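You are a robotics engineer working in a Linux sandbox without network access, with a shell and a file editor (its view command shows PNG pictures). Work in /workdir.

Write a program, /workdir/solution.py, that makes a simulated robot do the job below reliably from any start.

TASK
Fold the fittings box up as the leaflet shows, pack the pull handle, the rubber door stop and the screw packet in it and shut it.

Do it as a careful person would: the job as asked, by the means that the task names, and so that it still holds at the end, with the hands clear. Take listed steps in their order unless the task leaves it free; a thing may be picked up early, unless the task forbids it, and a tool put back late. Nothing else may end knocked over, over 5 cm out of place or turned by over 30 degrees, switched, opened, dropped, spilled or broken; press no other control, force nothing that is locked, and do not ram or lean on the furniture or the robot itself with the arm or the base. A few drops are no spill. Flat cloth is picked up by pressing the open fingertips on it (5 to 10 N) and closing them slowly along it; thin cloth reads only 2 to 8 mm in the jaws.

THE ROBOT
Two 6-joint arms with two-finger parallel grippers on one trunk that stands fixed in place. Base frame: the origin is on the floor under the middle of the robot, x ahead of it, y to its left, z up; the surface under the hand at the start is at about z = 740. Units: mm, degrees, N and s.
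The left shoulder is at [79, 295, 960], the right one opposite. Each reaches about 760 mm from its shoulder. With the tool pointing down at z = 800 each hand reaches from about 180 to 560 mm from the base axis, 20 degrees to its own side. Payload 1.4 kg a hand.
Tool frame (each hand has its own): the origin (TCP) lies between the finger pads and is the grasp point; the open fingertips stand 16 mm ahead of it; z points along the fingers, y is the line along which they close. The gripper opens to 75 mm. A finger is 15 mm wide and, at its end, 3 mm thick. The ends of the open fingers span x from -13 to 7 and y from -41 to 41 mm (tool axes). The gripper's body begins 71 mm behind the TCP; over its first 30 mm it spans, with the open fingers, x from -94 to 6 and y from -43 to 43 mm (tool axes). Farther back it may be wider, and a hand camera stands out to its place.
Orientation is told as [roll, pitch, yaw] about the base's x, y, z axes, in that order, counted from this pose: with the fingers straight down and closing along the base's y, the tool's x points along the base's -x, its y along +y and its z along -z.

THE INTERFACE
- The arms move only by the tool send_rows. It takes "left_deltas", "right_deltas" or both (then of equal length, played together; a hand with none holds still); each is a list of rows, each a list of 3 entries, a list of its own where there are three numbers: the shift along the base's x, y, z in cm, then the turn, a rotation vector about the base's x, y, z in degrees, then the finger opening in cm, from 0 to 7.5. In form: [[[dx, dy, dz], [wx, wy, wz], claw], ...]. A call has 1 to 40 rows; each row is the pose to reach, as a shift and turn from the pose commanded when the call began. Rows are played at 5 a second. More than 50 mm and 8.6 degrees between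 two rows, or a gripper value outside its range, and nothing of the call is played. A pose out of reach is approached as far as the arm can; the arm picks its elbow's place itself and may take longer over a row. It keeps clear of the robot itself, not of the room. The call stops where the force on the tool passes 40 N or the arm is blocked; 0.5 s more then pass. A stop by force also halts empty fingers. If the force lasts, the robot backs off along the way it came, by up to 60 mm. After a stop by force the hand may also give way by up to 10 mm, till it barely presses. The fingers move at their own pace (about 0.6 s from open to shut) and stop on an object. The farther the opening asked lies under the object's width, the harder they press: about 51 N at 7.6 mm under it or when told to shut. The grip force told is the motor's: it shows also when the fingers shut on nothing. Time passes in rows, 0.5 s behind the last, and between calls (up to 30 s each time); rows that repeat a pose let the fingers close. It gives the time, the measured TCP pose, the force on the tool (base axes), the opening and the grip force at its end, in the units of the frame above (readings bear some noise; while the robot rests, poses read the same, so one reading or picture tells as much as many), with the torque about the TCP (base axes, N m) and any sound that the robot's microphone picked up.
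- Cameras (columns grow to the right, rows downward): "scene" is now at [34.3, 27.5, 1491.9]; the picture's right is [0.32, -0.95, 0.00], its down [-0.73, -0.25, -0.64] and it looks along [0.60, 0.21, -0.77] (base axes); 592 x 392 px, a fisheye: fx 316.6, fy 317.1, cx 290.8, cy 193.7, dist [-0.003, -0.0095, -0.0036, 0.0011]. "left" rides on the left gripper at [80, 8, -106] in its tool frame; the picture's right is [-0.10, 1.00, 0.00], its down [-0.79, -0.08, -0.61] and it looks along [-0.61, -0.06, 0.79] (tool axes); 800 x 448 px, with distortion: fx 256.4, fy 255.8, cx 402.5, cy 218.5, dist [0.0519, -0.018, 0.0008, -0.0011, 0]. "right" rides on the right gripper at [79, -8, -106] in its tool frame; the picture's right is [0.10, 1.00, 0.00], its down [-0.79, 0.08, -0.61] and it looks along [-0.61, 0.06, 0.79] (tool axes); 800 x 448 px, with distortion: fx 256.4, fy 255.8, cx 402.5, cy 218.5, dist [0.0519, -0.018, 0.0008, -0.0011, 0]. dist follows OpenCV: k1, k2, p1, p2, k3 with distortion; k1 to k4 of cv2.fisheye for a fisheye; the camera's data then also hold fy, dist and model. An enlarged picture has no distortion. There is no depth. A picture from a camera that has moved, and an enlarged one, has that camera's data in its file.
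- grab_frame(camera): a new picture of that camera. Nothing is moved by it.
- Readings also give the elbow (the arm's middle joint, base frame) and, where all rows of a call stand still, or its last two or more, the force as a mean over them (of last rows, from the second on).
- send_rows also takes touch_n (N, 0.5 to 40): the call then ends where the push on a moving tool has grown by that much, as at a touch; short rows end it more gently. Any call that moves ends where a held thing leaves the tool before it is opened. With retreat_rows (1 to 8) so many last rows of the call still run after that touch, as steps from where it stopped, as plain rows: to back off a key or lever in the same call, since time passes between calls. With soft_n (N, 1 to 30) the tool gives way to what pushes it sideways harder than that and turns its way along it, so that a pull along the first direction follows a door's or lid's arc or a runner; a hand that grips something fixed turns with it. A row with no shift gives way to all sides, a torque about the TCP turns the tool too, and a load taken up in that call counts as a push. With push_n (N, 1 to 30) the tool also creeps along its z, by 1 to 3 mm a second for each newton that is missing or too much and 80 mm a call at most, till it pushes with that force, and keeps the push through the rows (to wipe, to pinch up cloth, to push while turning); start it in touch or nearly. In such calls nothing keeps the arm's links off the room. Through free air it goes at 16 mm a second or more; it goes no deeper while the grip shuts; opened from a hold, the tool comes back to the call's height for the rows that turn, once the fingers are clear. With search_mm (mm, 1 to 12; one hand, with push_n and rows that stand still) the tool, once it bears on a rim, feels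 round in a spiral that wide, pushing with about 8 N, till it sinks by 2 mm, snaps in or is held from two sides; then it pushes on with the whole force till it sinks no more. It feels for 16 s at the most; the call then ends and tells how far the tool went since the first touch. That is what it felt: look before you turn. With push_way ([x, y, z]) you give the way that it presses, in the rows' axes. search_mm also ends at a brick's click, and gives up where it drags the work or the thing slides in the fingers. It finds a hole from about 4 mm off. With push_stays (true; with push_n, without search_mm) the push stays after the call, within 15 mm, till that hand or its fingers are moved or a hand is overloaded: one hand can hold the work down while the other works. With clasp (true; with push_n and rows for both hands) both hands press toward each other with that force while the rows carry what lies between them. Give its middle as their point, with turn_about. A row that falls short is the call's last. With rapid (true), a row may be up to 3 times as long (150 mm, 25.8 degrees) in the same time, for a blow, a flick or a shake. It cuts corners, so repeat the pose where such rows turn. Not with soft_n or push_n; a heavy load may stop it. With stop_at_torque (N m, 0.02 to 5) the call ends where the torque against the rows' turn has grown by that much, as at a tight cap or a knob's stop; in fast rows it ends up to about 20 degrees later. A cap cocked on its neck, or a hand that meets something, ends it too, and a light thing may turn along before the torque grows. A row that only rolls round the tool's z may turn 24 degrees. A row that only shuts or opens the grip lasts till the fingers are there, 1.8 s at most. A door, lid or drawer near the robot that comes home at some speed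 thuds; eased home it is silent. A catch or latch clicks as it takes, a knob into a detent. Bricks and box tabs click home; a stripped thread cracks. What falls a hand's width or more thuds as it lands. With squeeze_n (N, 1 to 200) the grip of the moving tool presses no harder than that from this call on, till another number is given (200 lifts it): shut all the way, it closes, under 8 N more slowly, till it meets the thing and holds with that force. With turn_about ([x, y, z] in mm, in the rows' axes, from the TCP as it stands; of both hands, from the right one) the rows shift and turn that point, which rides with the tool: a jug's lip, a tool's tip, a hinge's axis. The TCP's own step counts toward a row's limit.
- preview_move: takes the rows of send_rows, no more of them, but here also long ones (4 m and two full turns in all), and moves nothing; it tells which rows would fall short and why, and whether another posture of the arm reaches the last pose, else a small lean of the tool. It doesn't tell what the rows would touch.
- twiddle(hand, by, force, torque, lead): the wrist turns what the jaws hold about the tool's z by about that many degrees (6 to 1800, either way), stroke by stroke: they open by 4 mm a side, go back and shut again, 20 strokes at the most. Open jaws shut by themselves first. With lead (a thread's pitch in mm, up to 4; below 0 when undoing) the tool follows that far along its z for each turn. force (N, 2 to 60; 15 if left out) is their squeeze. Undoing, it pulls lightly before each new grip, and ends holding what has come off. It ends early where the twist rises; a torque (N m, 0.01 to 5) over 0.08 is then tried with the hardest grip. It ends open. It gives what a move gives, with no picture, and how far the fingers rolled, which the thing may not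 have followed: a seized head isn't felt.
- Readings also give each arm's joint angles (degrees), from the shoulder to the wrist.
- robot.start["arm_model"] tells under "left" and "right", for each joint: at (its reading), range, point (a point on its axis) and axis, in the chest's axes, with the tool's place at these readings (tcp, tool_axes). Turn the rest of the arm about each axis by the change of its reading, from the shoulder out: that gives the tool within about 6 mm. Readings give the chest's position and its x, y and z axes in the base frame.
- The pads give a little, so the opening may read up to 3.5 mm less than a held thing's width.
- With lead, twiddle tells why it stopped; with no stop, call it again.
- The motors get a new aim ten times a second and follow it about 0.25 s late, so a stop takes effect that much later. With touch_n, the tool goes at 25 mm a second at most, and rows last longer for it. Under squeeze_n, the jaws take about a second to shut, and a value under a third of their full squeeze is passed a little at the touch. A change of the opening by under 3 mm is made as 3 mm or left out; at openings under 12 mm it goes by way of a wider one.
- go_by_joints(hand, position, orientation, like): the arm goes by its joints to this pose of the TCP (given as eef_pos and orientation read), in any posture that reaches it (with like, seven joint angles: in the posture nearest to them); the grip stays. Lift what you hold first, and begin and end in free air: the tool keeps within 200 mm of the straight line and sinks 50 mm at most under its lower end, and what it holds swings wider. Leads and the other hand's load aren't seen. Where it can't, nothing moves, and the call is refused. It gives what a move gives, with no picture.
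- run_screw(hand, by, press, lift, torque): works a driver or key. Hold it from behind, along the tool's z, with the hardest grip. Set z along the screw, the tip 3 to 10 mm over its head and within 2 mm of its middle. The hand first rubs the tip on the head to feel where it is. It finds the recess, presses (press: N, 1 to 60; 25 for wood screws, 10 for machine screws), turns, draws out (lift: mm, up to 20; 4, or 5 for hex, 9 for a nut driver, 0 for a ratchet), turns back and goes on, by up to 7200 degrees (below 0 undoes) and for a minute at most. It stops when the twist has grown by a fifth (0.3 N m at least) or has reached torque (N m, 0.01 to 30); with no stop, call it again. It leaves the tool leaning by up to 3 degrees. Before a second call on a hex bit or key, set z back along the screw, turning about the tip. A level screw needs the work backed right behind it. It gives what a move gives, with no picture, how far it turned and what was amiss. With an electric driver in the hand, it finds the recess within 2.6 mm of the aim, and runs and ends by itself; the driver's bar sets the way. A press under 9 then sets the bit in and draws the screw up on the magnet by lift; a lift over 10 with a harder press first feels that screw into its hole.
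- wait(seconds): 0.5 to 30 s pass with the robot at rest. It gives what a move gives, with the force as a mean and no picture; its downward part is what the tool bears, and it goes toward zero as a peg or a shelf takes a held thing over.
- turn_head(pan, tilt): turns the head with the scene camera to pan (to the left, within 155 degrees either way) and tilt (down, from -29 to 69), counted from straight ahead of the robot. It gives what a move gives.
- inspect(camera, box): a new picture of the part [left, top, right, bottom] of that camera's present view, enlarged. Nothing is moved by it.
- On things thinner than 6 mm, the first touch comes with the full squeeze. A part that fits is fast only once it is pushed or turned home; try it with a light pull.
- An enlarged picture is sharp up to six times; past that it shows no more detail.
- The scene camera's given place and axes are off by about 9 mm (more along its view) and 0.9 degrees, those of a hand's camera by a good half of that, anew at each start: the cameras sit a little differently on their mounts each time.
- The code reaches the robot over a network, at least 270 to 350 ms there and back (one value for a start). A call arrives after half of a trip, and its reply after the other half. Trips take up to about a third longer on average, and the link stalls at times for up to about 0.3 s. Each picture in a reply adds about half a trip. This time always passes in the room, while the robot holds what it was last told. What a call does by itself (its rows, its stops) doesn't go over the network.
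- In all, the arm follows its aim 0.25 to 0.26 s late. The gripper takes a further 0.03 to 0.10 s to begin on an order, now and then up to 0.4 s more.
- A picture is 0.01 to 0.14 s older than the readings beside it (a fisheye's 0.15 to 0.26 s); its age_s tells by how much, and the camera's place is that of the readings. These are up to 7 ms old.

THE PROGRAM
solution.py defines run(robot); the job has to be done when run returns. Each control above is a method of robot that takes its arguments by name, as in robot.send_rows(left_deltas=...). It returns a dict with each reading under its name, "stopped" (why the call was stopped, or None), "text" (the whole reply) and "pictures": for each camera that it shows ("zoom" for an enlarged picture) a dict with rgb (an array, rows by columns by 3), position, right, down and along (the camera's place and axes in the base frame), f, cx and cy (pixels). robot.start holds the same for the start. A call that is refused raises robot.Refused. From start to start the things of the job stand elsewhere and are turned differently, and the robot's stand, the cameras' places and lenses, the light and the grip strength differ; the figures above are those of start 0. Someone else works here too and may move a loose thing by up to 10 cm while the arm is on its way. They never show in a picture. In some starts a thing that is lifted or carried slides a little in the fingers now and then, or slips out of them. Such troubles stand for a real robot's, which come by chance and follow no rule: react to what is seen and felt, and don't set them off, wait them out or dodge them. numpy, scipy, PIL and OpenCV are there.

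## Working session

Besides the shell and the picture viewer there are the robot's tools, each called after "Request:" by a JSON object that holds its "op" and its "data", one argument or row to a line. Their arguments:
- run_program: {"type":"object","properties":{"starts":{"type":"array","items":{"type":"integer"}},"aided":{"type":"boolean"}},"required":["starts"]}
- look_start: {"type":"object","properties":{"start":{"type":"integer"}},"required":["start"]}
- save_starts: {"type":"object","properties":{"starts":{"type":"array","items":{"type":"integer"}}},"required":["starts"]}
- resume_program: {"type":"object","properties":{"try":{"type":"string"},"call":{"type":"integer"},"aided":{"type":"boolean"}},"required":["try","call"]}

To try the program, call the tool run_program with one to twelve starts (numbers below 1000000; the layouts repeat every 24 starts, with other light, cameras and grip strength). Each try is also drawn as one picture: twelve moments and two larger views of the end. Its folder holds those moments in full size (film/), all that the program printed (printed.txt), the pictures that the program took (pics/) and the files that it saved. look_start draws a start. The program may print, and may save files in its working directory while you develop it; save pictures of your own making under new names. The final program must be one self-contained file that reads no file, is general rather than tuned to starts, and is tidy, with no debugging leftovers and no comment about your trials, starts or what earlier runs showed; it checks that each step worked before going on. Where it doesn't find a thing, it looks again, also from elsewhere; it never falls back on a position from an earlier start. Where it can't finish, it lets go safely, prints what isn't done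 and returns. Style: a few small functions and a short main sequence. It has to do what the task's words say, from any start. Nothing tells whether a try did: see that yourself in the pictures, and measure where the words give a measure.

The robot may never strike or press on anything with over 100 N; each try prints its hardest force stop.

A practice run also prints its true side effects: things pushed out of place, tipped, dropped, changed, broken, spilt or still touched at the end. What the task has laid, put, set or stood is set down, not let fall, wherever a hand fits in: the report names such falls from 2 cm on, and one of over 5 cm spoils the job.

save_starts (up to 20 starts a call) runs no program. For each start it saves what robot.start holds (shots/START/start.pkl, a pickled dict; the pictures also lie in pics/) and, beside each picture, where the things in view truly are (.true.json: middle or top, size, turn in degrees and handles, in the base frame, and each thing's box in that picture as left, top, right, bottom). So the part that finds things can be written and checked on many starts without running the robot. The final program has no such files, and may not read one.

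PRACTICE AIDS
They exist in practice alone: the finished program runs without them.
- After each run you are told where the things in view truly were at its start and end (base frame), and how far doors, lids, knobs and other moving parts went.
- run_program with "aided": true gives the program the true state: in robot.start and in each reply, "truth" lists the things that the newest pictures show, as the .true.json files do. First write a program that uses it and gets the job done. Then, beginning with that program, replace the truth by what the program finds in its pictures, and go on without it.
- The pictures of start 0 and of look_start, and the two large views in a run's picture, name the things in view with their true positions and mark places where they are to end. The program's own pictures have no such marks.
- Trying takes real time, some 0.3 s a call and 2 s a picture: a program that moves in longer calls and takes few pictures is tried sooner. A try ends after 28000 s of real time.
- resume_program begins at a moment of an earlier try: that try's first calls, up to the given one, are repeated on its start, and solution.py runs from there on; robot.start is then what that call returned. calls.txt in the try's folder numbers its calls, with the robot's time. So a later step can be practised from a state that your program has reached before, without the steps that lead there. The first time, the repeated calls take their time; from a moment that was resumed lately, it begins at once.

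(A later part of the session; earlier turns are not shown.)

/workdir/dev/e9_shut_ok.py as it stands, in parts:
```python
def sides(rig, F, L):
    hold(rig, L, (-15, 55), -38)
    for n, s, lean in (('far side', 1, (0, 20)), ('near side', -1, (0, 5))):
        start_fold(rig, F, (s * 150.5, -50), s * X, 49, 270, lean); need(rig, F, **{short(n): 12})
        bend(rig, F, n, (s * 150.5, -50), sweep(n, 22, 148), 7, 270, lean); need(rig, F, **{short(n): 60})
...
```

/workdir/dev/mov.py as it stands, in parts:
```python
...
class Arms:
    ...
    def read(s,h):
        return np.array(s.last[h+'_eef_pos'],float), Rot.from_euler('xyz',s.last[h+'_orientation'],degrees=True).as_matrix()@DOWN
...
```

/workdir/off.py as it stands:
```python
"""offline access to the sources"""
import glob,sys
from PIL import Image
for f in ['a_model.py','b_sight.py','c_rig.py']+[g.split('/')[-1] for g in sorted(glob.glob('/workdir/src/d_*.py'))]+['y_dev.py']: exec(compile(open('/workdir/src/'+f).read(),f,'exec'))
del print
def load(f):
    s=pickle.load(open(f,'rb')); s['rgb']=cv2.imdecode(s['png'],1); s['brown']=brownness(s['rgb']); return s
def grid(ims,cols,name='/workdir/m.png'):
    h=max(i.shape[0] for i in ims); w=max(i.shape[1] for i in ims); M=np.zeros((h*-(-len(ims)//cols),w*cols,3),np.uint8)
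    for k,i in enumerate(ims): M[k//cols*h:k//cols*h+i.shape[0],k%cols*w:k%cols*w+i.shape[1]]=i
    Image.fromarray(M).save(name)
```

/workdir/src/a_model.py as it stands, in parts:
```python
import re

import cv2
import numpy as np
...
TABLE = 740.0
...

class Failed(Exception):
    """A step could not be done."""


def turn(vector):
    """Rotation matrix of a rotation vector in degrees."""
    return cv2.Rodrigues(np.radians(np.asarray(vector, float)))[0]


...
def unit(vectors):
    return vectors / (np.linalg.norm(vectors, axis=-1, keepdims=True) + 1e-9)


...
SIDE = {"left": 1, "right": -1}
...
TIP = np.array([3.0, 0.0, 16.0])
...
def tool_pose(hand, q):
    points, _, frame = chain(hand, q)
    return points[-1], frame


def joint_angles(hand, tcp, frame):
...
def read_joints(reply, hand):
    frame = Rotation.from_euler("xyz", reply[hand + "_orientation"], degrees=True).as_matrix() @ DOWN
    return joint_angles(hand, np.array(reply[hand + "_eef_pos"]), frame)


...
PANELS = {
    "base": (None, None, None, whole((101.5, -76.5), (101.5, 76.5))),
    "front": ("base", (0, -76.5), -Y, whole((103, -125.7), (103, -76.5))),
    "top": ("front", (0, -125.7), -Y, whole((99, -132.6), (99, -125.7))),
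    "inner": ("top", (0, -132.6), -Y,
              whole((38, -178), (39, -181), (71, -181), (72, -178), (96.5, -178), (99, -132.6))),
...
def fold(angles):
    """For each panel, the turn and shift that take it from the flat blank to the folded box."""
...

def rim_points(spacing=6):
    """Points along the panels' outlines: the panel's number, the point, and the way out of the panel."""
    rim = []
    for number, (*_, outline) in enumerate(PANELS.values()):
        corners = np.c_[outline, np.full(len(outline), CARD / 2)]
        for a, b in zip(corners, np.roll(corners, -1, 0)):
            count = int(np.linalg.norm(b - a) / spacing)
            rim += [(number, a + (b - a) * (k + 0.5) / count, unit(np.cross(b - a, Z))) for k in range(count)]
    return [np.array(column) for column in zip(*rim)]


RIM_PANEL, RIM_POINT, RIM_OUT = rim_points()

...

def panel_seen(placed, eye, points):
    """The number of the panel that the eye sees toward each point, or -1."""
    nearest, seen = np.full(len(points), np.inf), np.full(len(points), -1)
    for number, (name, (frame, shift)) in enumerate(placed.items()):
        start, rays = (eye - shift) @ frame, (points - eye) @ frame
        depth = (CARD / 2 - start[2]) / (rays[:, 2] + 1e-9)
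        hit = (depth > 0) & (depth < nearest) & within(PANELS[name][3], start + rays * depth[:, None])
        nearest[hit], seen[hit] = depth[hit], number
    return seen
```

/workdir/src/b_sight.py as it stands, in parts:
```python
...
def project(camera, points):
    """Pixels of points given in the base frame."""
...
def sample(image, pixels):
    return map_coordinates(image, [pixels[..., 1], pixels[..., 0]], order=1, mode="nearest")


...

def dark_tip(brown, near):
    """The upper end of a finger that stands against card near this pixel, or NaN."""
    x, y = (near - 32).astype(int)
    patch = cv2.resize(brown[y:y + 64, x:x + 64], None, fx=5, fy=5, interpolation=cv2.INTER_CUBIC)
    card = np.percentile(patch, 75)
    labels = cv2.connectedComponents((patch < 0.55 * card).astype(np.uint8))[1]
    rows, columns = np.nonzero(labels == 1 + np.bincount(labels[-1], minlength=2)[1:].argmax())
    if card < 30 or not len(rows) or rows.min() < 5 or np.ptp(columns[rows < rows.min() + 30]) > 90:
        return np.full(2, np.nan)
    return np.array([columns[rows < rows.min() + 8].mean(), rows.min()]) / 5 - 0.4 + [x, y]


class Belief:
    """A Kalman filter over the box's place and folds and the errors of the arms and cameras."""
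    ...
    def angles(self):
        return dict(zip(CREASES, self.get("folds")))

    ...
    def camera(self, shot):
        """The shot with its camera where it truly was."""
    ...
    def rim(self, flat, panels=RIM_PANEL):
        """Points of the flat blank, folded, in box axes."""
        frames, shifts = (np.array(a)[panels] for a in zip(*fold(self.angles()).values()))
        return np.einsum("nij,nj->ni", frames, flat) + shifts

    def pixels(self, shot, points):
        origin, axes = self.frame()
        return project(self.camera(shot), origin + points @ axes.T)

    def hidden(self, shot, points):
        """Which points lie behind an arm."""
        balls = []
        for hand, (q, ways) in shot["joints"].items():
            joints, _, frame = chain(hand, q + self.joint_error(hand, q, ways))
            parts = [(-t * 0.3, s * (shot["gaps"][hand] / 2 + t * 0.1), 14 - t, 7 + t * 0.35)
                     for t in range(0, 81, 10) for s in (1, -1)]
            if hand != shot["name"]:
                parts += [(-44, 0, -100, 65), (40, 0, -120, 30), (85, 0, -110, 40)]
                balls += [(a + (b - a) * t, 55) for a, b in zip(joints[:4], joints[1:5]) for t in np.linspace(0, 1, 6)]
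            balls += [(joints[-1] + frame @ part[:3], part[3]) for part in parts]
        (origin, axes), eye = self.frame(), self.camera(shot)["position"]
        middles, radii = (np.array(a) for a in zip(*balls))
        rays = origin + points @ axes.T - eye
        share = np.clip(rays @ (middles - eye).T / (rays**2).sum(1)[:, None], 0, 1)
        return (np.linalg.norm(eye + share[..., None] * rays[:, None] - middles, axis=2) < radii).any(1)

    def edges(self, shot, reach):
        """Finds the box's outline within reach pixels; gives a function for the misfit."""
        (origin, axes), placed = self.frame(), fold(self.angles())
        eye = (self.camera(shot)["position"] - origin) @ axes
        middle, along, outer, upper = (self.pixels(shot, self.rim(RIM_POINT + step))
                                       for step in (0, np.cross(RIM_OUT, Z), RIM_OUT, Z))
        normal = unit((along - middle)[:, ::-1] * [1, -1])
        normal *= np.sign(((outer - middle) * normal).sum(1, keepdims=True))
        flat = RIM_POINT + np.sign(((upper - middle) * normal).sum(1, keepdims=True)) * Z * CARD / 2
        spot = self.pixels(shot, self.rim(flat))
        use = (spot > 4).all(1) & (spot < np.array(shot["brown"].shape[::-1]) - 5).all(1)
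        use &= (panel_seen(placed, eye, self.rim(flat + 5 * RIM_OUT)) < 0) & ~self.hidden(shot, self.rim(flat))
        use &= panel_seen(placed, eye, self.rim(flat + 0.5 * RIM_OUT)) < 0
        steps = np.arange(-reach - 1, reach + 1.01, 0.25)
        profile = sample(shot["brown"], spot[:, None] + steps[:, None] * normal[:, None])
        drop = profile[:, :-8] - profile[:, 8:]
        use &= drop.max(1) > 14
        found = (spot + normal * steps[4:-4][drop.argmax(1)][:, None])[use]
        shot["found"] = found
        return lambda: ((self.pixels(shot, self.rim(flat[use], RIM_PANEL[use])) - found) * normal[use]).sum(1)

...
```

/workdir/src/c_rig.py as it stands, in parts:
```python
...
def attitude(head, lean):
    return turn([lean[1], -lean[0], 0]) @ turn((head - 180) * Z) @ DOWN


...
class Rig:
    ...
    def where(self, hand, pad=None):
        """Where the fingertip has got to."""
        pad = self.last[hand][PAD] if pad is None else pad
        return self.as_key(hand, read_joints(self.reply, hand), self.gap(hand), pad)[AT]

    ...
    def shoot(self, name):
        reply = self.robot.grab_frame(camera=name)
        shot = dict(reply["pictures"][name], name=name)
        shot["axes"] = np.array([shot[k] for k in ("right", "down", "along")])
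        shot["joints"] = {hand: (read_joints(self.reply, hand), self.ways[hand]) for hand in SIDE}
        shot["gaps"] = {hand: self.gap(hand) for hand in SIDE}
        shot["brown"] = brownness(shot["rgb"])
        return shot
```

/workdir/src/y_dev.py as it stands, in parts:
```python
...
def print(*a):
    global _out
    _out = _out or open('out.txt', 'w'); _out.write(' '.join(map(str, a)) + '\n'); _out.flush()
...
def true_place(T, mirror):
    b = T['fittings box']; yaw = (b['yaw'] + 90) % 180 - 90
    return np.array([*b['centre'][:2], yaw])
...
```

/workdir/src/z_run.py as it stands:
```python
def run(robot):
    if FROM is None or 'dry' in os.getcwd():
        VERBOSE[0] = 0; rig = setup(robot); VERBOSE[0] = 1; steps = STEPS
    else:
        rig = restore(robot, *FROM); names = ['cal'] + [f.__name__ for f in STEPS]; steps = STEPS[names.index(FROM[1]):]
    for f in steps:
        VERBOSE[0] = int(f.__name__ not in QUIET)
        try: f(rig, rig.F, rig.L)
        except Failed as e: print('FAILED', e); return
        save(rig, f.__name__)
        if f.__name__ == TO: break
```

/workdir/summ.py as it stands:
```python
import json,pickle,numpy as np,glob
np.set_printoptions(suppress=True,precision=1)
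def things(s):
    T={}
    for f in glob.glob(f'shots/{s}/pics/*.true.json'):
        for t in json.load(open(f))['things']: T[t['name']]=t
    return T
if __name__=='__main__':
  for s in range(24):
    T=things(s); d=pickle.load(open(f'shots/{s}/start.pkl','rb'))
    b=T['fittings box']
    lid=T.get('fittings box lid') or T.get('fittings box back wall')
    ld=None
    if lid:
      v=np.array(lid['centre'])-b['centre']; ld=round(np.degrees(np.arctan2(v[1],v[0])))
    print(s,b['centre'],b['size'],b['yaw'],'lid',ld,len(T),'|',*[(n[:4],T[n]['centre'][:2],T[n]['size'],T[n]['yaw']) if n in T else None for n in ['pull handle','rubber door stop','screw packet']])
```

View /workdir/m.png

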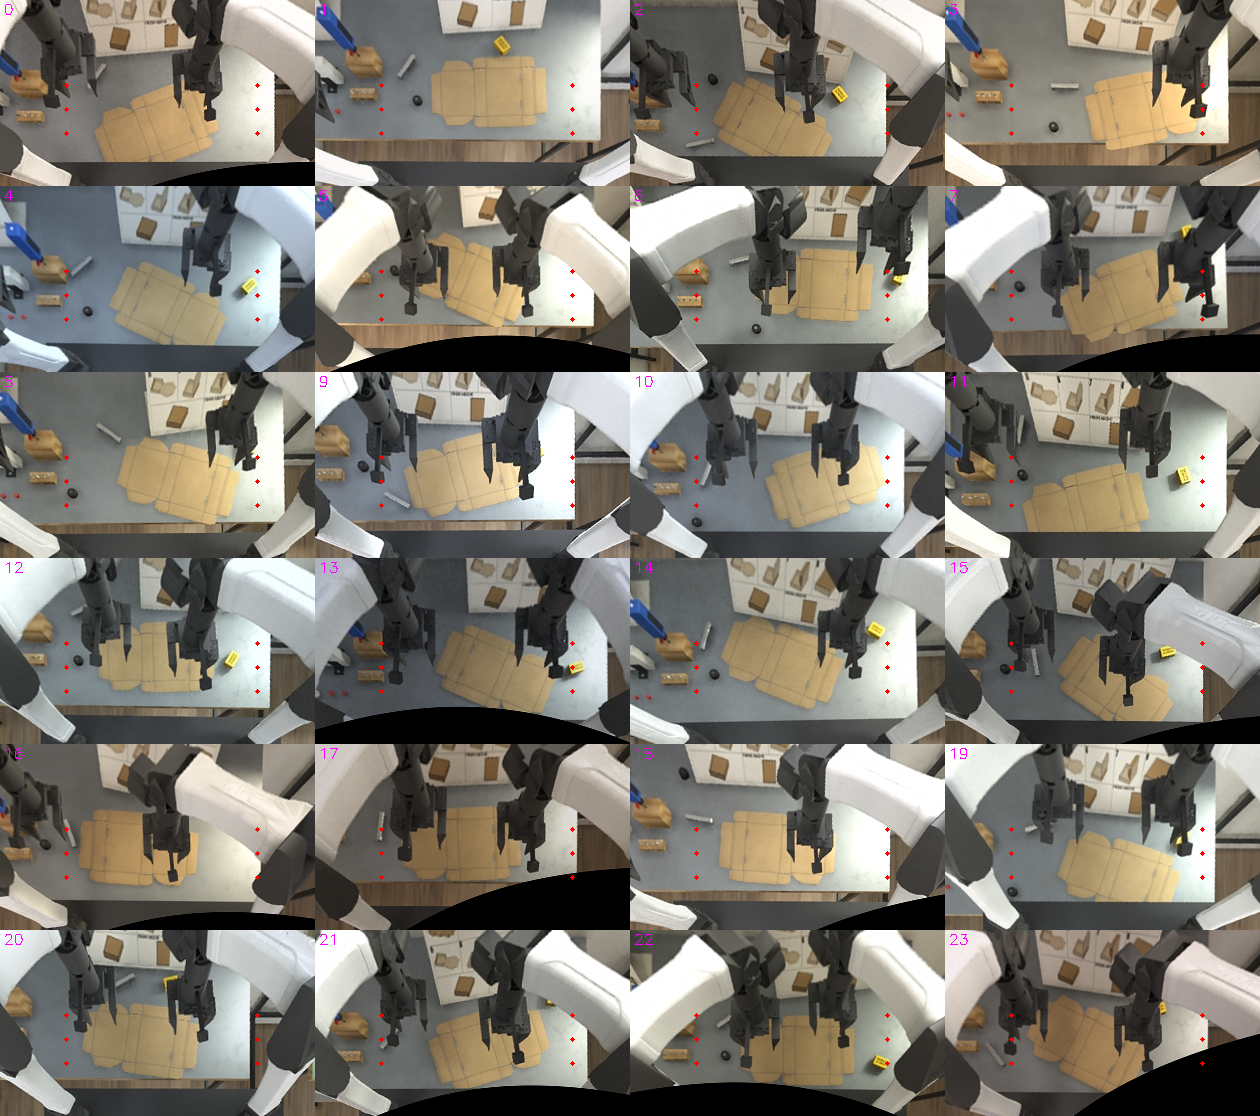

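```bash
cd /workdir && python3 - <<'E'
from summ import *
for s in range(24):
    T=things(s); b=T['fittings box']
    o=[f"{s:2d} box {b['centre'][0]:.0f},{b['centre'][1]:.0f},{b['yaw']:.0f}"]
    for n,sy in (('pull handle',300),('rubber door stop',300),('screw packet',-300)):
        if n in T:
            c=T[n]['centre']; o.append(f"{n.split()[-1][0]} {c[0]:.0f},{c[1]:.0f},{T[n]['yaw']%180:.0f} r{np.hypot(c[0]-60,c[1]-sy):.0f}")
    o+= [f"{n[:9]} {t['centre'][0]:.0f},{t['centre'][1]:.0f}" for n,t in T.items() if n=='screw block']
    print(' | '.join(o))
print({n for s in range(24) for n in things(s) if not n.startswith('fittings')})
print({(n,tuple(things(s)[n]['size'])) for s in range(24) for n in ('pull handle','rubber door stop','screw packet','fittings box') if n in things(s)})
d=[pickle.load(open(f'shots/{s}/start.pkl','rb')) for s in range(24)]
for h in ('left','right'):
    p=np.array([x[h+'_eef_pos']+x[h+'_orientation'] for x in d]); print(p.min(0),p.max(0))
print([j['range'] for j in d[0]['arm_model']['left']['joints']] if 'joints' in d[0]['arm_model']['left'] else d[0]['arm_model']['left'].keys())
E
```

```text
 0 box 345,-37,20 | h 533,265,146 r474 | s 571,407,171 r522 | p 680,-237,119 r623
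 1 box 489,-105,2 | h 587,306,145 r527 | s 446,262,118 r388 | p 679,-95,38 r652 | screw blo 470,490
 2 box 345,123,153 | h 246,372,102 r199 | s 517,322,25 r458 | p 452,-214,38 r401
 3 box 422,-105,-169 | h 515,173,90 r472 | s 348,220,22 r299 | p 745,-393,98 r691 | screw blo 470,490
 4 box 369,29,156 | h 519,348,133 r462 | s 329,322,15 r270 | p 448,-376,135 r395 | screw blo 370,490
 5 box 455,-45,-22 | h 651,240,128 r594 | s 505,334,179 r446 | p 641,-370,121 r585
 6 box 443,-149,-4 | h 544,216,103 r491 | s 256,159,111 r241 | p 472,-443,157 r436
 7 box 442,-135,19 | h 642,202,2 r590 | s 462,342,63 r404 | p 674,-352,16 r616
 8 box 398,-134,-16 | h 604,216,54 r550 | s 358,370,36 r306 | p 543,-359,10 r487 | screw blo 420,490
 9 box 441,-26,14 | h 314,316,60 r255 | s 454,457,164 r424 | p 500,-251,124 r443
10 box 383,-77,-162 | h 435,369,160 r381 | s 229,414,108 r204
11 box 296,37,13 | h 593,356,170 r536 | s 417,352,81 r361 | p 410,-292,19 r350
12 box 447,-42,2 | h 635,328,116 r576 | s 421,350,177 r364 | p 433,-299,149 r373
13 box 411,-31,157 | h 513,295,158 r453 | s 498,194,140 r451 | p 404,-429,107 r367
14 box 417,-16,-23 | h 546,355,163 r489 | s 388,324,51 r329 | p 551,-348,57 r493 | screw blo 370,490
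15 box 371,9,145 | h 428,298,9 r368 | s 400,429,0 r364 | p 481,-260,104 r423
16 box 404,161,176 | h 454,377,19 r401 | s 410,481,89 r394 | p 599,-309,172 r539
17 box 441,-1,2 | h 502,387,173 r450 | s 602,300,164 r542
18 box 418,125,176 | h 531,391,80 r480 | s 724,457,13 r682 | p 626,-102,10 r600 | screw blo 420,590
19 box 281,-123,-18 | h 494,272,106 r435 | s 229,383,7 r188 | p 450,-324,160 r391
20 box 395,34,-7 | h 637,175,119 r590 | s 595,321,71 r535 | p 636,-31,104 r636
21 box 351,10,-163 | h 398,366,140 r344 | s 573,356,89 r516 | p 567,-317,171 r507
22 box 349,-89,0 | h 471,269,125 r412 | s 320,283,121 r261 | p 300,-382,68 r254
23 box 360,29,-26 | h 337,464,37 r322 | s 631,340,23 r572 | p 528,-202,106 r478
{'screw packet', 'way bar (green end pushed in: it drives in; red: o', 'hub cap', 'electric cross screwdriver', 'hanger screw', 'electric cross screwdriver shaft', 'pull handle', 'screw block', 'rubber door stop'}
{('screw packet', (60.0, 40.0, 20.0)), ('fittings box', (203.0, 153.0, 3.0)), ('pull handle', (112.0, 16.0, 21.0)), ('rubber door stop', (38.0, 38.0, 21.0))}
[196.3  42.1 948.8  -1.5  -1.3  -1.4] [ 349.9  553.6 1013.5    1.8    0.9    1. ]
[ 260.1 -511.   949.3   -1.5   -1.1   -1. ] [ 351.3   -5.9 1018.5    1.4    0.4    1.3]
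dict_keys(['at', 'range', 'point', 'axis', 'slides', 'tcp', 'tool_axes'])
```

```bash
cd /workdir && python3 - <<'E'
from off import *
d=pickle.load(open('shots/0/start.pkl','rb')); print(d['arm_model']['left']['range'])
def ok(r,head,lean,z=6,m=2):
    R=attitude(head,(lean,0)); tcp=np.array([60+r,300,740+z])-R@TIP
    q=joint_angles('left',tcp,R)
    return np.linalg.norm(tool_pose('left',q)[0]-tcp)<.5 and q[2]>14+m and abs(q[3])<88-m and abs(q[4])<88-m and abs(q[5])<118-m and q[2]<170,q
for head in (180,150,120,90):
    o=[]
    for lean in (-20,0,10,20,30,40,45,50,55,60,70):
        rs=[r for r in range(100,800,4) if ok(r,head,lean)[0]]; o.append(f'{lean}:{rs[0]}-{rs[-1]}')
    print(head,*o)
print(ok(660,180,50)[1],ok(188,180,0)[1],ok(188,90,0)[1])
E
```

```text
[[-148.0, 173.0], [-88.0, 118.0], [0.0, 0.0], [2.0, 175.0], [-88.0, 88.0], [2.0, 178.0], [-118.0, 118.0]]
180 -20:100-392 0:100-484 10:116-532 20:164-576 30:212-620 40:256-664 45:276-684 50:296-700 55:308-716 60:336-732 70:440-752
150 -20:100-396 0:100-492 10:120-536 20:168-580 30:216-624 40:260-668 45:280-688 50:296-704 55:308-720 60:344-732 70:444-752
120 -20:100-412 0:100-508 10:136-552 20:180-596 30:228-640 40:272-680 45:288-696 50:300-712 55:316-728 60:100-740 70:100-756
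90 -20:100-432 0:112-532 10:156-576 20:204-620 30:248-660 40:284-696 45:300-712 50:308-728 55:100-740 60:100-748 70:100-760
[ 0.  68.7 60.6  0.7  0.   0. ] [  0.   16.7 143.6  19.6   0.    0. ] [-14.   10.1 153.3  16.6   0.   76. ]
```

```bash
cd /workdir && python3 - <<'E'
from off import *
ims=[]
for n in range(24):
    s=pickle.load(open(f'shots/{n}/start.pkl','rb'))
    for cam in ('left',):
        for t in json.load(open(f'shots/{n}/pics/000_{cam}.true.json'))['things']:
            if t['name']=='pull handle' and 'box' in t:
                l,tp,r,b=t['box']; cx,cy=(l+r)//2,(tp+b)//2
                im=cv2.getRectSubPix(s['pictures'][cam]['rgb'],(130,130),(cx,cy)); im=cv2.resize(im,None,fx=1.6,fy=1.6,interpolation=cv2.INTER_CUBIC); cv2.putText(im,str(n),(3,14),0,.5,(255,0,255),1); ims.append(im)
grid(ims[:18],6)
E
```

```text
(no output)
```

View /workdir/m.png

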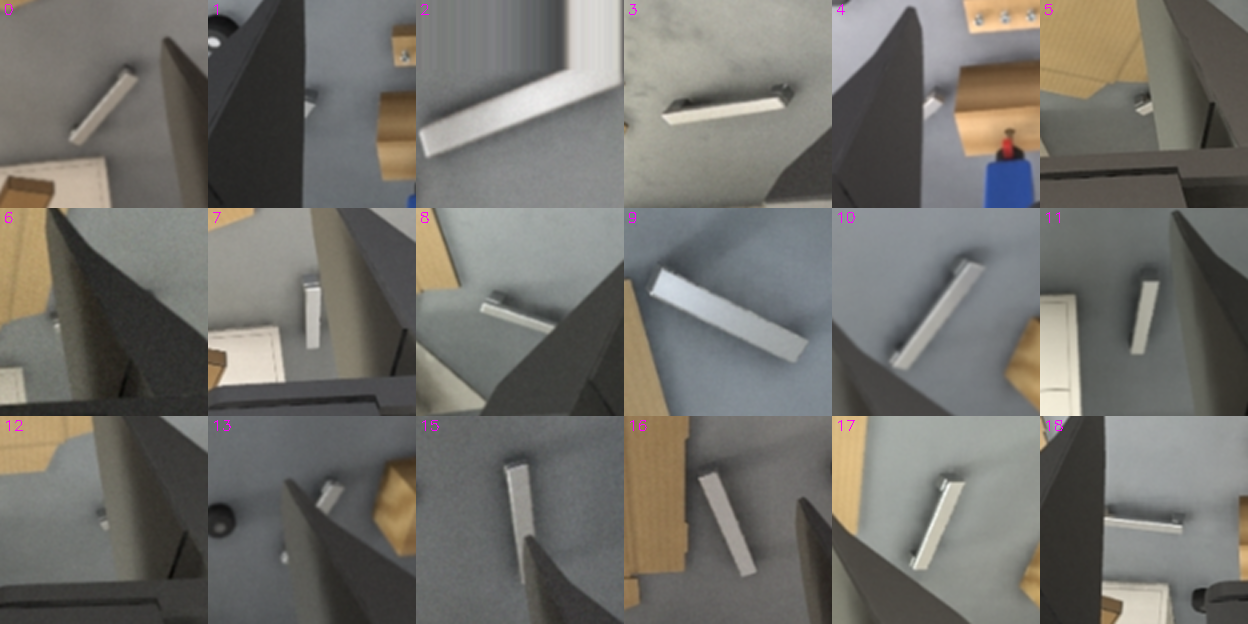

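```bash
cd /workdir/src && python3 - <<'E'
s=open('b_sight.py').read()
# base-frame points for hidden(); helpers
s=s.replace('''    def pixels(self, shot, points):
        origin, axes = self.frame()
        return project(self.camera(shot), origin + points @ axes.T)
''','''    def to_base(self, points):
        origin, axes = self.frame()
        return origin + np.asarray(points) @ axes.T

    def to_box(self, points):
        origin, axes = self.frame()
        return (points - origin) @ axes

    def pixels(self, shot, points):
        return project(self.camera(shot), self.to_base(points))
''')
s=s.replace('''        (origin, axes), eye = self.frame(), self.camera(shot)["position"]
        middles, radii = (np.array(a) for a in zip(*balls))
        rays = origin + points @ axes.T - eye
        share = np.clip(rays @ (middles - eye).T / (rays**2).sum(1)[:, None], 0, 1)
        return (np.linalg.norm(eye + share[..., None] * rays[:, None] - middles, axis=2) < radii).any(1)
''','''        eye = self.camera(shot)["position"]
        middles, radii = (np.array(a) for a in zip(*balls))
        rays, middles = self.to_base(points) - eye, middles - eye
        along = unit(rays) @ middles.T
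        nearest = np.clip(along, 0, np.linalg.norm(rays, axis=1, keepdims=True))
        return (nearest * (nearest - 2 * along) + (middles**2).sum(1) < radii**2).any(1)

    def plan(self, shot, middle, half, step, height):
        """The picture laid on a level plane (NaN where unseen; rows run along x), and each cell's place."""
        offsets = np.arange(-half, half + step / 2, step)
        places = np.dstack(np.broadcast_arrays(middle[0] + offsets[:, None], middle[1] + offsets, TABLE + height))
        points = self.to_box(places.reshape(-1, 3))
        pixels = self.pixels(shot, points)
        rgb = np.stack([sample(shot["rgb"][..., k].astype(np.float32), pixels) for k in range(3)], -1)
        rgb[~in_picture(shot, pixels) | self.hidden(shot, points)] = np.nan
        return rgb.reshape(places.shape), places

    def search_box(self, shot, yaws):
        """How well and at which place the box's outline, as it is folded, best fits the brown of a picture."""
        step, eye, placed = 4, self.camera(shot)["position"], fold(self.angles())
        rgb, places = self.plan(shot, (420, 0), 560, step, 0)
        brown = np.nan_to_num(np.clip((rgb[..., 0] - rgb[..., 2] - table_tint(rgb)) / 30 - 1, -1, 1))
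        matches = []
        for yaw in yaws:
            shape = np.zeros((181, 181), np.float32)
            for name, (frame, shift) in placed.items():
                corners = (np.insert(PANELS[name][3], 2, 0, 1) @ frame.T + shift) * [1, self.mirror, 1] @ turn(yaw * Z).T
                corners += (self.frame()[0] + corners - eye) * corners[:, 2:] / (eye[2] - TABLE - corners[:, 2:])
                cv2.fillPoly(shape, [np.int32(corners[:, 1::-1] / step + 90.5)], 1)
            ring = cv2.dilate(shape, np.ones((11, 11))) - shape
            score = cv2.filter2D(brown, -1, (shape - ring) / shape.sum(), borderType=cv2.BORDER_CONSTANT)
            matches.append((score.max(), [*places.reshape(-1, 3)[score.argmax(), :2], yaw]))
        return max(matches)

    def search_thing(self, shot, name, middle, half):
        """How well, where and at which heading a thing's top stands out most from what surrounds it."""
        (length, width, height), step = THINGS[name].top, 1 if half < 150 else 2
        rgb, places = self.plan(shot, middle, half, step, height)
        like, centre, matches = likeness(name, rgb), (half / step,) * 2, []
        for yaw in range(0, 180, 3 * step):
            turning = cv2.getRotationMatrix2D(centre, -yaw, 1)
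            score = standing_out(cv2.warpAffine(like, turning, like.shape, borderValue=np.nan), length // step, width // step)
            column, row = cv2.invertAffineTransform(turning) @ [*cv2.minMaxLoc(score)[3], 1]
            matches.append((score.max(), *(places[0, 0, :2] + step * np.array([row, column])), yaw))
        return max(matches)

    def evidence(self, shot, angles, names):
        """How far the picture shows edges where these panels would have theirs."""
        placed, eye = fold({**self.angles(), **angles}), self.to_box(self.camera(shot)["position"])
        use = np.isin(RIM_PANEL, [number for number, name in enumerate(PANELS) if hangs_on(name, names)]) & RIM_FREE
        points, ahead = (on_panels(placed, RIM_POINT[use] + step, RIM_PANEL[use]) for step in (0, np.cross(RIM_OUT[use], Z)))
        spot = self.pixels(shot, points)
        along = self.pixels(shot, ahead) - spot
        seen = in_picture(shot, spot) & ~self.hidden(shot, points) & (panel_seen(placed, eye, points, 8) < 0)
        across = spot[:, None] + np.arange(-2, 2.1, 1)[:, None] * unit(along[:, None, ::-1] * [1, -1])
        contrast = np.hypot(np.ptp(sample(shot["light"], across), axis=1) / 0.16, np.ptp(sample(shot["brown"], across), axis=1) / 20)
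        return (np.minimum(contrast, 1.5) - 0.7) @ (seen * np.linalg.norm(along, axis=1))
''')
s=s.replace('''        frames, shifts = (np.array(a)[panels] for a in zip(*fold(self.angles()).values()))
        return np.einsum("nij,nj->ni", frames, flat) + shifts
''','''        return on_panels(fold(self.angles()), flat, panels)
''')
s=s.replace('''        (origin, axes), placed = self.frame(), fold(self.angles())
        eye = (self.camera(shot)["position"] - origin) @ axes
''','''        placed, eye = fold(self.angles()), self.to_box(self.camera(shot)["position"])
''')
s=s.replace('''        use = (spot > 4).all(1) & (spot < np.array(shot["brown"].shape[::-1]) - 5).all(1)
''','''        use = in_picture(shot, spot)
''')
s=s.replace('''def dark_tip(''','''def in_picture(shot, pixels):
    return (pixels > 4).all(1) & (pixels < np.array(shot["rgb"].shape[1::-1]) - 5).all(1)


def table_tint(rgb):
    """How much redder than blue the grey table looks."""
    return np.nanpercentile(rgb[..., 0] - rgb[..., 2], 25)


def likeness(name, rgb):
    """High where the colour is that of the thing: bright grey, black or yellow."""
    red, green, blue = np.log(np.moveaxis(rgb, -1, 0) + 10)
    return {"pull handle": 3 * blue - 1.5 * np.maximum(red, green),
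            "rubber door stop": -np.maximum(red, blue),
            "screw packet": 1.5 * green - blue}[name]


def standing_out(like, length, width):
    """By how much a rectangle round each cell exceeds the strips along all of its sides."""
    def mean(rows, columns, *shift):
        known = cv2.blur(np.isfinite(like).astype(np.float32), (columns | 1, rows | 1), borderType=cv2.BORDER_CONSTANT)
        values = cv2.blur(np.nan_to_num(like), (columns | 1, rows | 1)) / np.where(known > 0.9, known, np.nan)
        return np.roll(values, shift, (0, 1))
    inside = np.array([mean(length // 3, width - 2, k * (length // 3), 0) for k in (-1, 0, 1)])
    strips = np.array([mean(length, 5, 0, k * (width // 2 + 3)) for k in (-1, 1)]
                      + [mean(5, width, k * (length // 2 + 3), 0) for k in (-1, 1)])
    return np.nan_to_num((inside.mean(0) + inside.min(0) - strips.mean(0) - strips.max(0)) / 2, nan=-1)


def dark_tip(''')
open('b_sight.py','w').write(s)
s=open('a_model.py').read()
s=s.replace('''def rim_points(spacing=6):
    """Points along the panels' outlines: the panel's number, the point, and the way out of the panel."""
    rim = []
    for number, (*_, outline) in enumerate(PANELS.values()):
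''','''def on_panels(placed, flat, numbers):
    frames, shifts = (np.array(a)[numbers] for a in zip(*placed.values()))
    return np.einsum("nij,nj->ni", frames, flat) + shifts


def hangs_on(name, names):
    return name is not None and (name in names or hangs_on(PANELS[name][0], names))


def rim_points(spacing=6):
    """Points along the panels' outlines: the panel's number, the point, the way out, and if it is off the crease."""
    rim = []
    for number, (_, _, way, outline) in enumerate(PANELS.values()):
''')
s=s.replace('''            count = int(np.linalg.norm(b - a) / spacing)
            rim += [(number, a + (b - a) * (k + 0.5) / count, unit(np.cross(b - a, Z))) for k in range(count)]
''','''            count, out = int(np.linalg.norm(b - a) / spacing), unit(np.cross(b - a, Z))
            rim += [(number, a + (b - a) * (k + 0.5) / count, out, way is None or out @ way > -0.99) for k in range(count)]
''')
s=s.replace('RIM_PANEL, RIM_POINT, RIM_OUT =','RIM_PANEL, RIM_POINT, RIM_OUT, RIM_FREE =')
s=s.replace('''def panel_seen(placed, eye, points):
    """The number of the panel that the eye sees toward each point, or -1."""
    nearest, seen = np.full(len(points), np.inf), np.full(len(points), -1)
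''','''def panel_seen(placed, eye, points, before=-np.inf):
    """The number of the panel that the eye sees toward each point, at least so far before it, or -1."""
    nearest, seen = 1 - before / np.linalg.norm(points - eye, axis=1), np.full(len(points), -1)
''')
s=s.replace('import re\n','import re\nfrom collections import namedtuple\n')
s=s.replace('''

class Failed''','''Thing = namedtuple("Thing", "top grips place")
THINGS = {"pull handle": Thing((112, 16, 21), {0: 16}, (0, 36)),
          "rubber door stop": Thing((36, 36, 11), {0: 38, 45: 38, 90: 38, 135: 38}, (-42, -20)),
          "screw packet": Thing((60, 40, 20), {0: 40, 90: 60}, (28, -20))}


class Failed''',1)
open('a_model.py','w').write(s)
E
cd /workdir && sed -i "s/s\['brown'\]=brownness(s\['rgb'\]);/s['brown']=brownness(s['rgb']); s['light']=np.log(cv2.GaussianBlur(s['rgb'].astype(np.float32).mean(2),(0,0),.7)+10);/" off.py && cat > t2.py <<'E'
from off import *
from summ import things
import warnings; warnings.simplefilter('ignore')
for n in range(24):
    s=pickle.load(open(f'shots/{n}/start.pkl','rb')); T=things(n)
    shot=dict(s['pictures']['scene'],name='scene'); shot['axes']=np.array([shot[k] for k in ('right','down','along')])
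    shot['joints']={h:(read_joints(s,h),np.zeros(6)) for h in SIDE}; shot['gaps']={h:75 for h in SIDE}
    t=time.time(); r=[(*Belief([400,0,0],m).search_box(shot,range(-45,46,5)),m) for m in (1,-1)]; b=max(r)
    m=1 if abs(T['fittings box']['yaw'])<90 else -1
    o=f"{n} {b[2]==m} {b[0]:.2f}/{min(r)[0]:.2f} {(b[1]-true_place(T,m)).round()}"
    B=Belief([400,0,0],1)
    for name,y in zip(THINGS,(270,270,-220)):
        f=B.search_thing(shot,name,(480,y),340)
        if name in T:
            c=T[name]['centre']; hid=B.hidden(shot,B.to_box(np.array([c])))[0]
            o+=f" | {'H' if hid else ' '} {f[0]:.2f} {np.hypot(f[1]-c[0],f[2]-c[1]):.0f} {(f[3]-T[name]['yaw']+90)%180-90:.0f}"
    print(o,f'{time.time()-t:.1f}s')
E
python3 t2.py
```

```text
0 True 0.92/0.82 [3. 5. 0.] | H 0.41 314 -62 | H 0.37 425 -87 | H 0.13 242 61 1.8s
1 True 1.14/1.04 [ -9. -11.  -2.] |   0.45 257 -43 |   0.54 14 -28 |   0.66 19 -2 1.8s
2 True 0.80/0.71 [19. 13.  2.] |   0.58 574 -48 |   0.54 13 65 |   0.10 255 52 1.9s
3 True 0.76/0.71 [-22.   9.  -1.] |   0.46 164 0 |   0.56 23 80 | H 0.11 570 28 2.1s
4 True 1.03/0.94 [ 7.  3. -1.] |   0.64 203 -73 |   0.61 11 -81 |   0.49 19 3 1.7s
5 False 0.58/0.58 [ 37.  97. -18.] | H 0.34 241 -38 | H 0.16 428 79 | H 0.12 344 35 1.5s
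6 True 0.74/0.67 [  9. -11.  -1.] | H 0.26 249 83 |   0.19 507 57 | H 0.12 466 -49 1.7s
7 True 0.81/0.73 [-18.  11.   1.] | H 0.28 202 70 | H 0.12 402 -3 | H 0.12 553 -46 1.7s
8 True 1.06/0.99 [2. 6. 1.] |   0.51 326 -54 |   0.55 10 66 | H 0.11 534 74 1.7s
9 True 0.81/0.74 [15. 14.  1.] |   0.40 543 -66 |   0.23 407 -62 | H 0.11 271 -22 1.6s
10 True 0.81/0.74 [ 1. -3. -3.] | H 0.32 458 -88 |   0.19 418 -18 1.5s
11 True 0.85/0.80 [ 24. -17.  -3.] | H 0.54 124 -80 |   0.39 307 21 |   0.40 25 -7 1.7s
12 True 0.45/0.45 [ 5. 54.  3.] | H 0.38 296 -26 |   0.61 8 -81 |   0.38 11 1 1.7s
13 True 0.77/0.70 [-3. 11. -2.] | H 0.34 351 16 | H 0.13 321 -20 |   0.08 456 43 1.8s
14 True 1.05/0.99 [-5.  0.  3.] |   0.45 182 17 |   0.59 17 63 |   0.09 290 -39 1.7s
15 True 0.66/0.59 [-7.  7.  0.] | H 0.59 244 75 |   0.38 497 -90 | H 0.09 348 -20 2.0s
16 True 0.69/0.60 [24.  7. -1.] |   0.47 285 59 |   0.29 416 19 | H 0.07 223 -82 1.7s
17 True 0.46/0.44 [11. 13.  3.] | H 0.43 300 -77 | H 0.10 240 28 1.7s
18 True 0.76/0.66 [14.  3. -1.] |   0.52 403 -80 |   0.53 8 -43 | H 0.11 432 74 1.7s
19 False 0.87/0.86 [ 63. 131.   3.] | H 0.33 334 -10 | H 0.20 431 83 | H 0.10 508 -70 1.8s
20 True 0.76/0.74 [  1. -10.  -3.] |   0.37 376 1 | H 0.22 436 13 | H 0.10 112 70 1.5s
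21 True 0.61/0.55 [13.  2. -2.] | H 0.56 312 -38 | H 0.21 282 -41 | H 0.08 376 -15 1.6s
22 True 0.49/0.47 [11.  1.  0.] | H 0.46 329 73 |   0.21 423 -79 |   0.87 16 -2 1.5s
23 True 0.70/0.67 [ 0. -1.  1.] |   0.46 576 35 | H 0.36 479 67 | H 0.08 257 -28 1.4s
```

```bash
cd /workdir/src && python3 - <<'E'
s=open('b_sight.py').read()
i=s.index('def standing_out'); j=s.index('def dark_tip')
s=s[:i]+'''def standing_out(like, length, width):
    """By how much a rectangle round each cell exceeds the strips along its sides, over how much these differ."""
    def mean(rows, columns, *shifts):
        known = cv2.blur(np.isfinite(like).astype(np.float32), (columns | 1, rows | 1), borderType=cv2.BORDER_CONSTANT)
        values = cv2.blur(np.nan_to_num(like), (columns | 1, rows | 1)) / np.where(known > 0.8, known, np.nan)
        return [np.roll(values, shift, (0, 1)) for shift in shifts]

    def round_it(away):
        return (mean(length // 2, 5, *[(j * (length // 4), k * (width // 2 + away)) for j in (-1, 1) for k in (-1, 1)])
                + mean(5, width, *[(k * (length // 2 + away), 0) for k in (-1, 1)]))

    inside, strips = mean(length // 3, width - 2, *[(k * (length // 3), 0) for k in (-1, 0, 1)]), round_it(3)
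    contrast = (np.mean(inside, 0) + np.min(inside, 0) - np.mean(strips, 0) - np.max(strips, 0)) / 2
    return np.nan_to_num(contrast / (1 + 8 * np.nanstd(round_it(12), 0)), nan=-1)


'''+s[j:]
s=s.replace('''            ring = cv2.dilate(shape, np.ones((11, 11))) - shape
            score = cv2.filter2D(brown, -1, (shape - ring) / shape.sum(), borderType=cv2.BORDER_CONSTANT)
''','''            kernel = 1.05 * shape - cv2.GaussianBlur(shape, (0, 0), 5)
            score = cv2.filter2D(brown, -1, kernel / abs(kernel).sum(), borderType=cv2.BORDER_CONSTANT)
''')
s=s.replace('3 * blue - 1.5 * np.maximum(red, green)','2 * blue - 0.5 * red')
open('b_sight.py','w').write(s)
E
cd /workdir && python3 t2.py
```

```text
0 True 0.54/0.41 [3. 1. 0.] | H 0.09 267 -8 | H 0.14 467 -75 | H 0.06 242 61 1.9s
1 True 0.76/0.61 [ -9. -11.  -2.] |   0.26 16 -1 |   0.48 14 -34 |   0.39 19 -2 2.0s
2 True 0.44/0.40 [19. 13.  2.] |   0.14 27 0 |   0.42 14 41 |   0.06 349 40 1.9s
3 True 0.44/0.37 [-18.   5.  -1.] |   0.25 21 0 |   0.50 22 62 | H 0.08 569 22 2.0s
4 True 0.55/0.47 [ 3. -1. -1.] |   0.12 15 5 |   0.54 11 -81 |   0.38 21 -9 1.9s
5 True 0.32/0.27 [-3. 13. -3.] | H 0.08 416 -38 | H 0.09 431 85 | H 0.08 386 71 1.9s
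6 True 0.48/0.37 [ 9. -7. -1.] | H 0.09 323 77 |   0.12 558 -15 | H 0.06 472 -49 1.8s
7 True 0.46/0.37 [-18.  11.   1.] | H 0.08 485 -86 | H 0.06 428 -45 | H 0.06 555 -46 1.7s
8 True 0.67/0.53 [2. 2. 1.] |   0.30 9 0 |   0.44 10 42 | H 0.11 532 74 1.8s
9 True 0.51/0.38 [15. 14.  1.] |   0.11 561 24 |   0.30 21 46 | H 0.10 409 -40 1.9s
10 True 0.56/0.49 [ 1. -3.  2.] | H 0.13 446 -76 |   0.11 628 -36 1.9s
11 True 0.44/0.38 [16. -1.  2.] | H 0.12 317 88 |   0.24 5 -33 |   0.17 24 -1 2.0s
12 True 0.28/0.26 [ 5. -2. -2.] | H 0.07 353 34 |   0.54 9 -87 |   0.19 11 1 1.9s
13 True 0.41/0.34 [-3. 11. -2.] | H 0.05 346 4 | H 0.12 321 -20 |   0.06 153 31 1.9s
14 True 0.66/0.53 [-5.  0.  3.] |   0.29 19 -1 |   0.51 17 27 |   0.06 291 -45 1.7s
15 True 0.44/0.34 [-7.  7.  0.] | H 0.10 199 -9 |   0.13 362 60 | H 0.08 347 -20 1.6s
16 True 0.48/0.38 [24.  3. -1.] |   0.09 193 -25 |   0.14 416 19 | H 0.10 478 50 1.8s
17 True 0.28/0.26 [11. 13.  3.] | H 0.09 306 -77 | H 0.18 444 -86 1.8s
18 True 0.55/0.43 [14. -1. -1.] |   0.20 12 -2 |   0.40 11 53 | H 0.10 429 68 1.6s
19 True 0.45/0.38 [ 7. 11. -2.] | H 0.08 248 74 | H 0.13 262 -49 | H 0.07 398 50 1.6s
20 True 0.40/0.36 [  5. -10.  -3.] |   0.13 39 -5 | H 0.12 188 -5 | H 0.08 468 70 1.5s
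21 True 0.40/0.35 [13. -2. -2.] | H 0.13 438 64 | H 0.13 414 -11 | H 0.05 376 -21 1.6s
22 True 0.28/0.25 [15.  5.  0.] | H 0.06 277 -65 |   0.21 16 -31 |   0.36 16 4 1.7s
23 True 0.41/0.32 [ 0. -5.  1.] |   0.07 567 53 | H 0.14 530 67 | H 0.05 349 -16 1.6s
```

```bash
cd /workdir; ls; ls src; wc -l src/*.py; cat src/mk.sh 2>/dev/null || cat mk.sh
```

```text
__pycache__
coll.py
dev
dry.py
fr.py
last.sh
lay.py
m.png
m0.png
m1.png
mk.sh
mont.py
mv.py
off.py
pics
runs
shots
solution.py
src
start0
summ.py
t1.py
t2.py
a_model.py
b_sight.py
c_rig.py
d_fold.py
e13.py
e9.py
y_dev.py
z_run.py
  185 src/a_model.py
  275 src/b_sight.py
  174 src/c_rig.py
  149 src/d_fold.py
   21 src/e13.py
   64 src/e9.py
  126 src/y_dev.py
   11 src/z_run.py
 1005 total
#!/bin/sh
# mk.sh experiment [folder tag|- -] [to] [quiet steps]
cd /workdir/src; cat a_model.py b_sight.py c_rig.py $(ls d_*.py 2>/dev/null) y_dev.py z_run.py $1 > ../solution.py
if [ -z "$2" -o "$2" = - ]; then echo "FROM = None"; else echo "FROM = ('$2', '$3')"; grep "CHECKPOINT $3" ../runs/$2/out.txt >&2; fi >> ../solution.py
echo "TO = '$4'; QUIET = '$5'" >> ../solution.py
python3 -m py_compile ../solution.py
```

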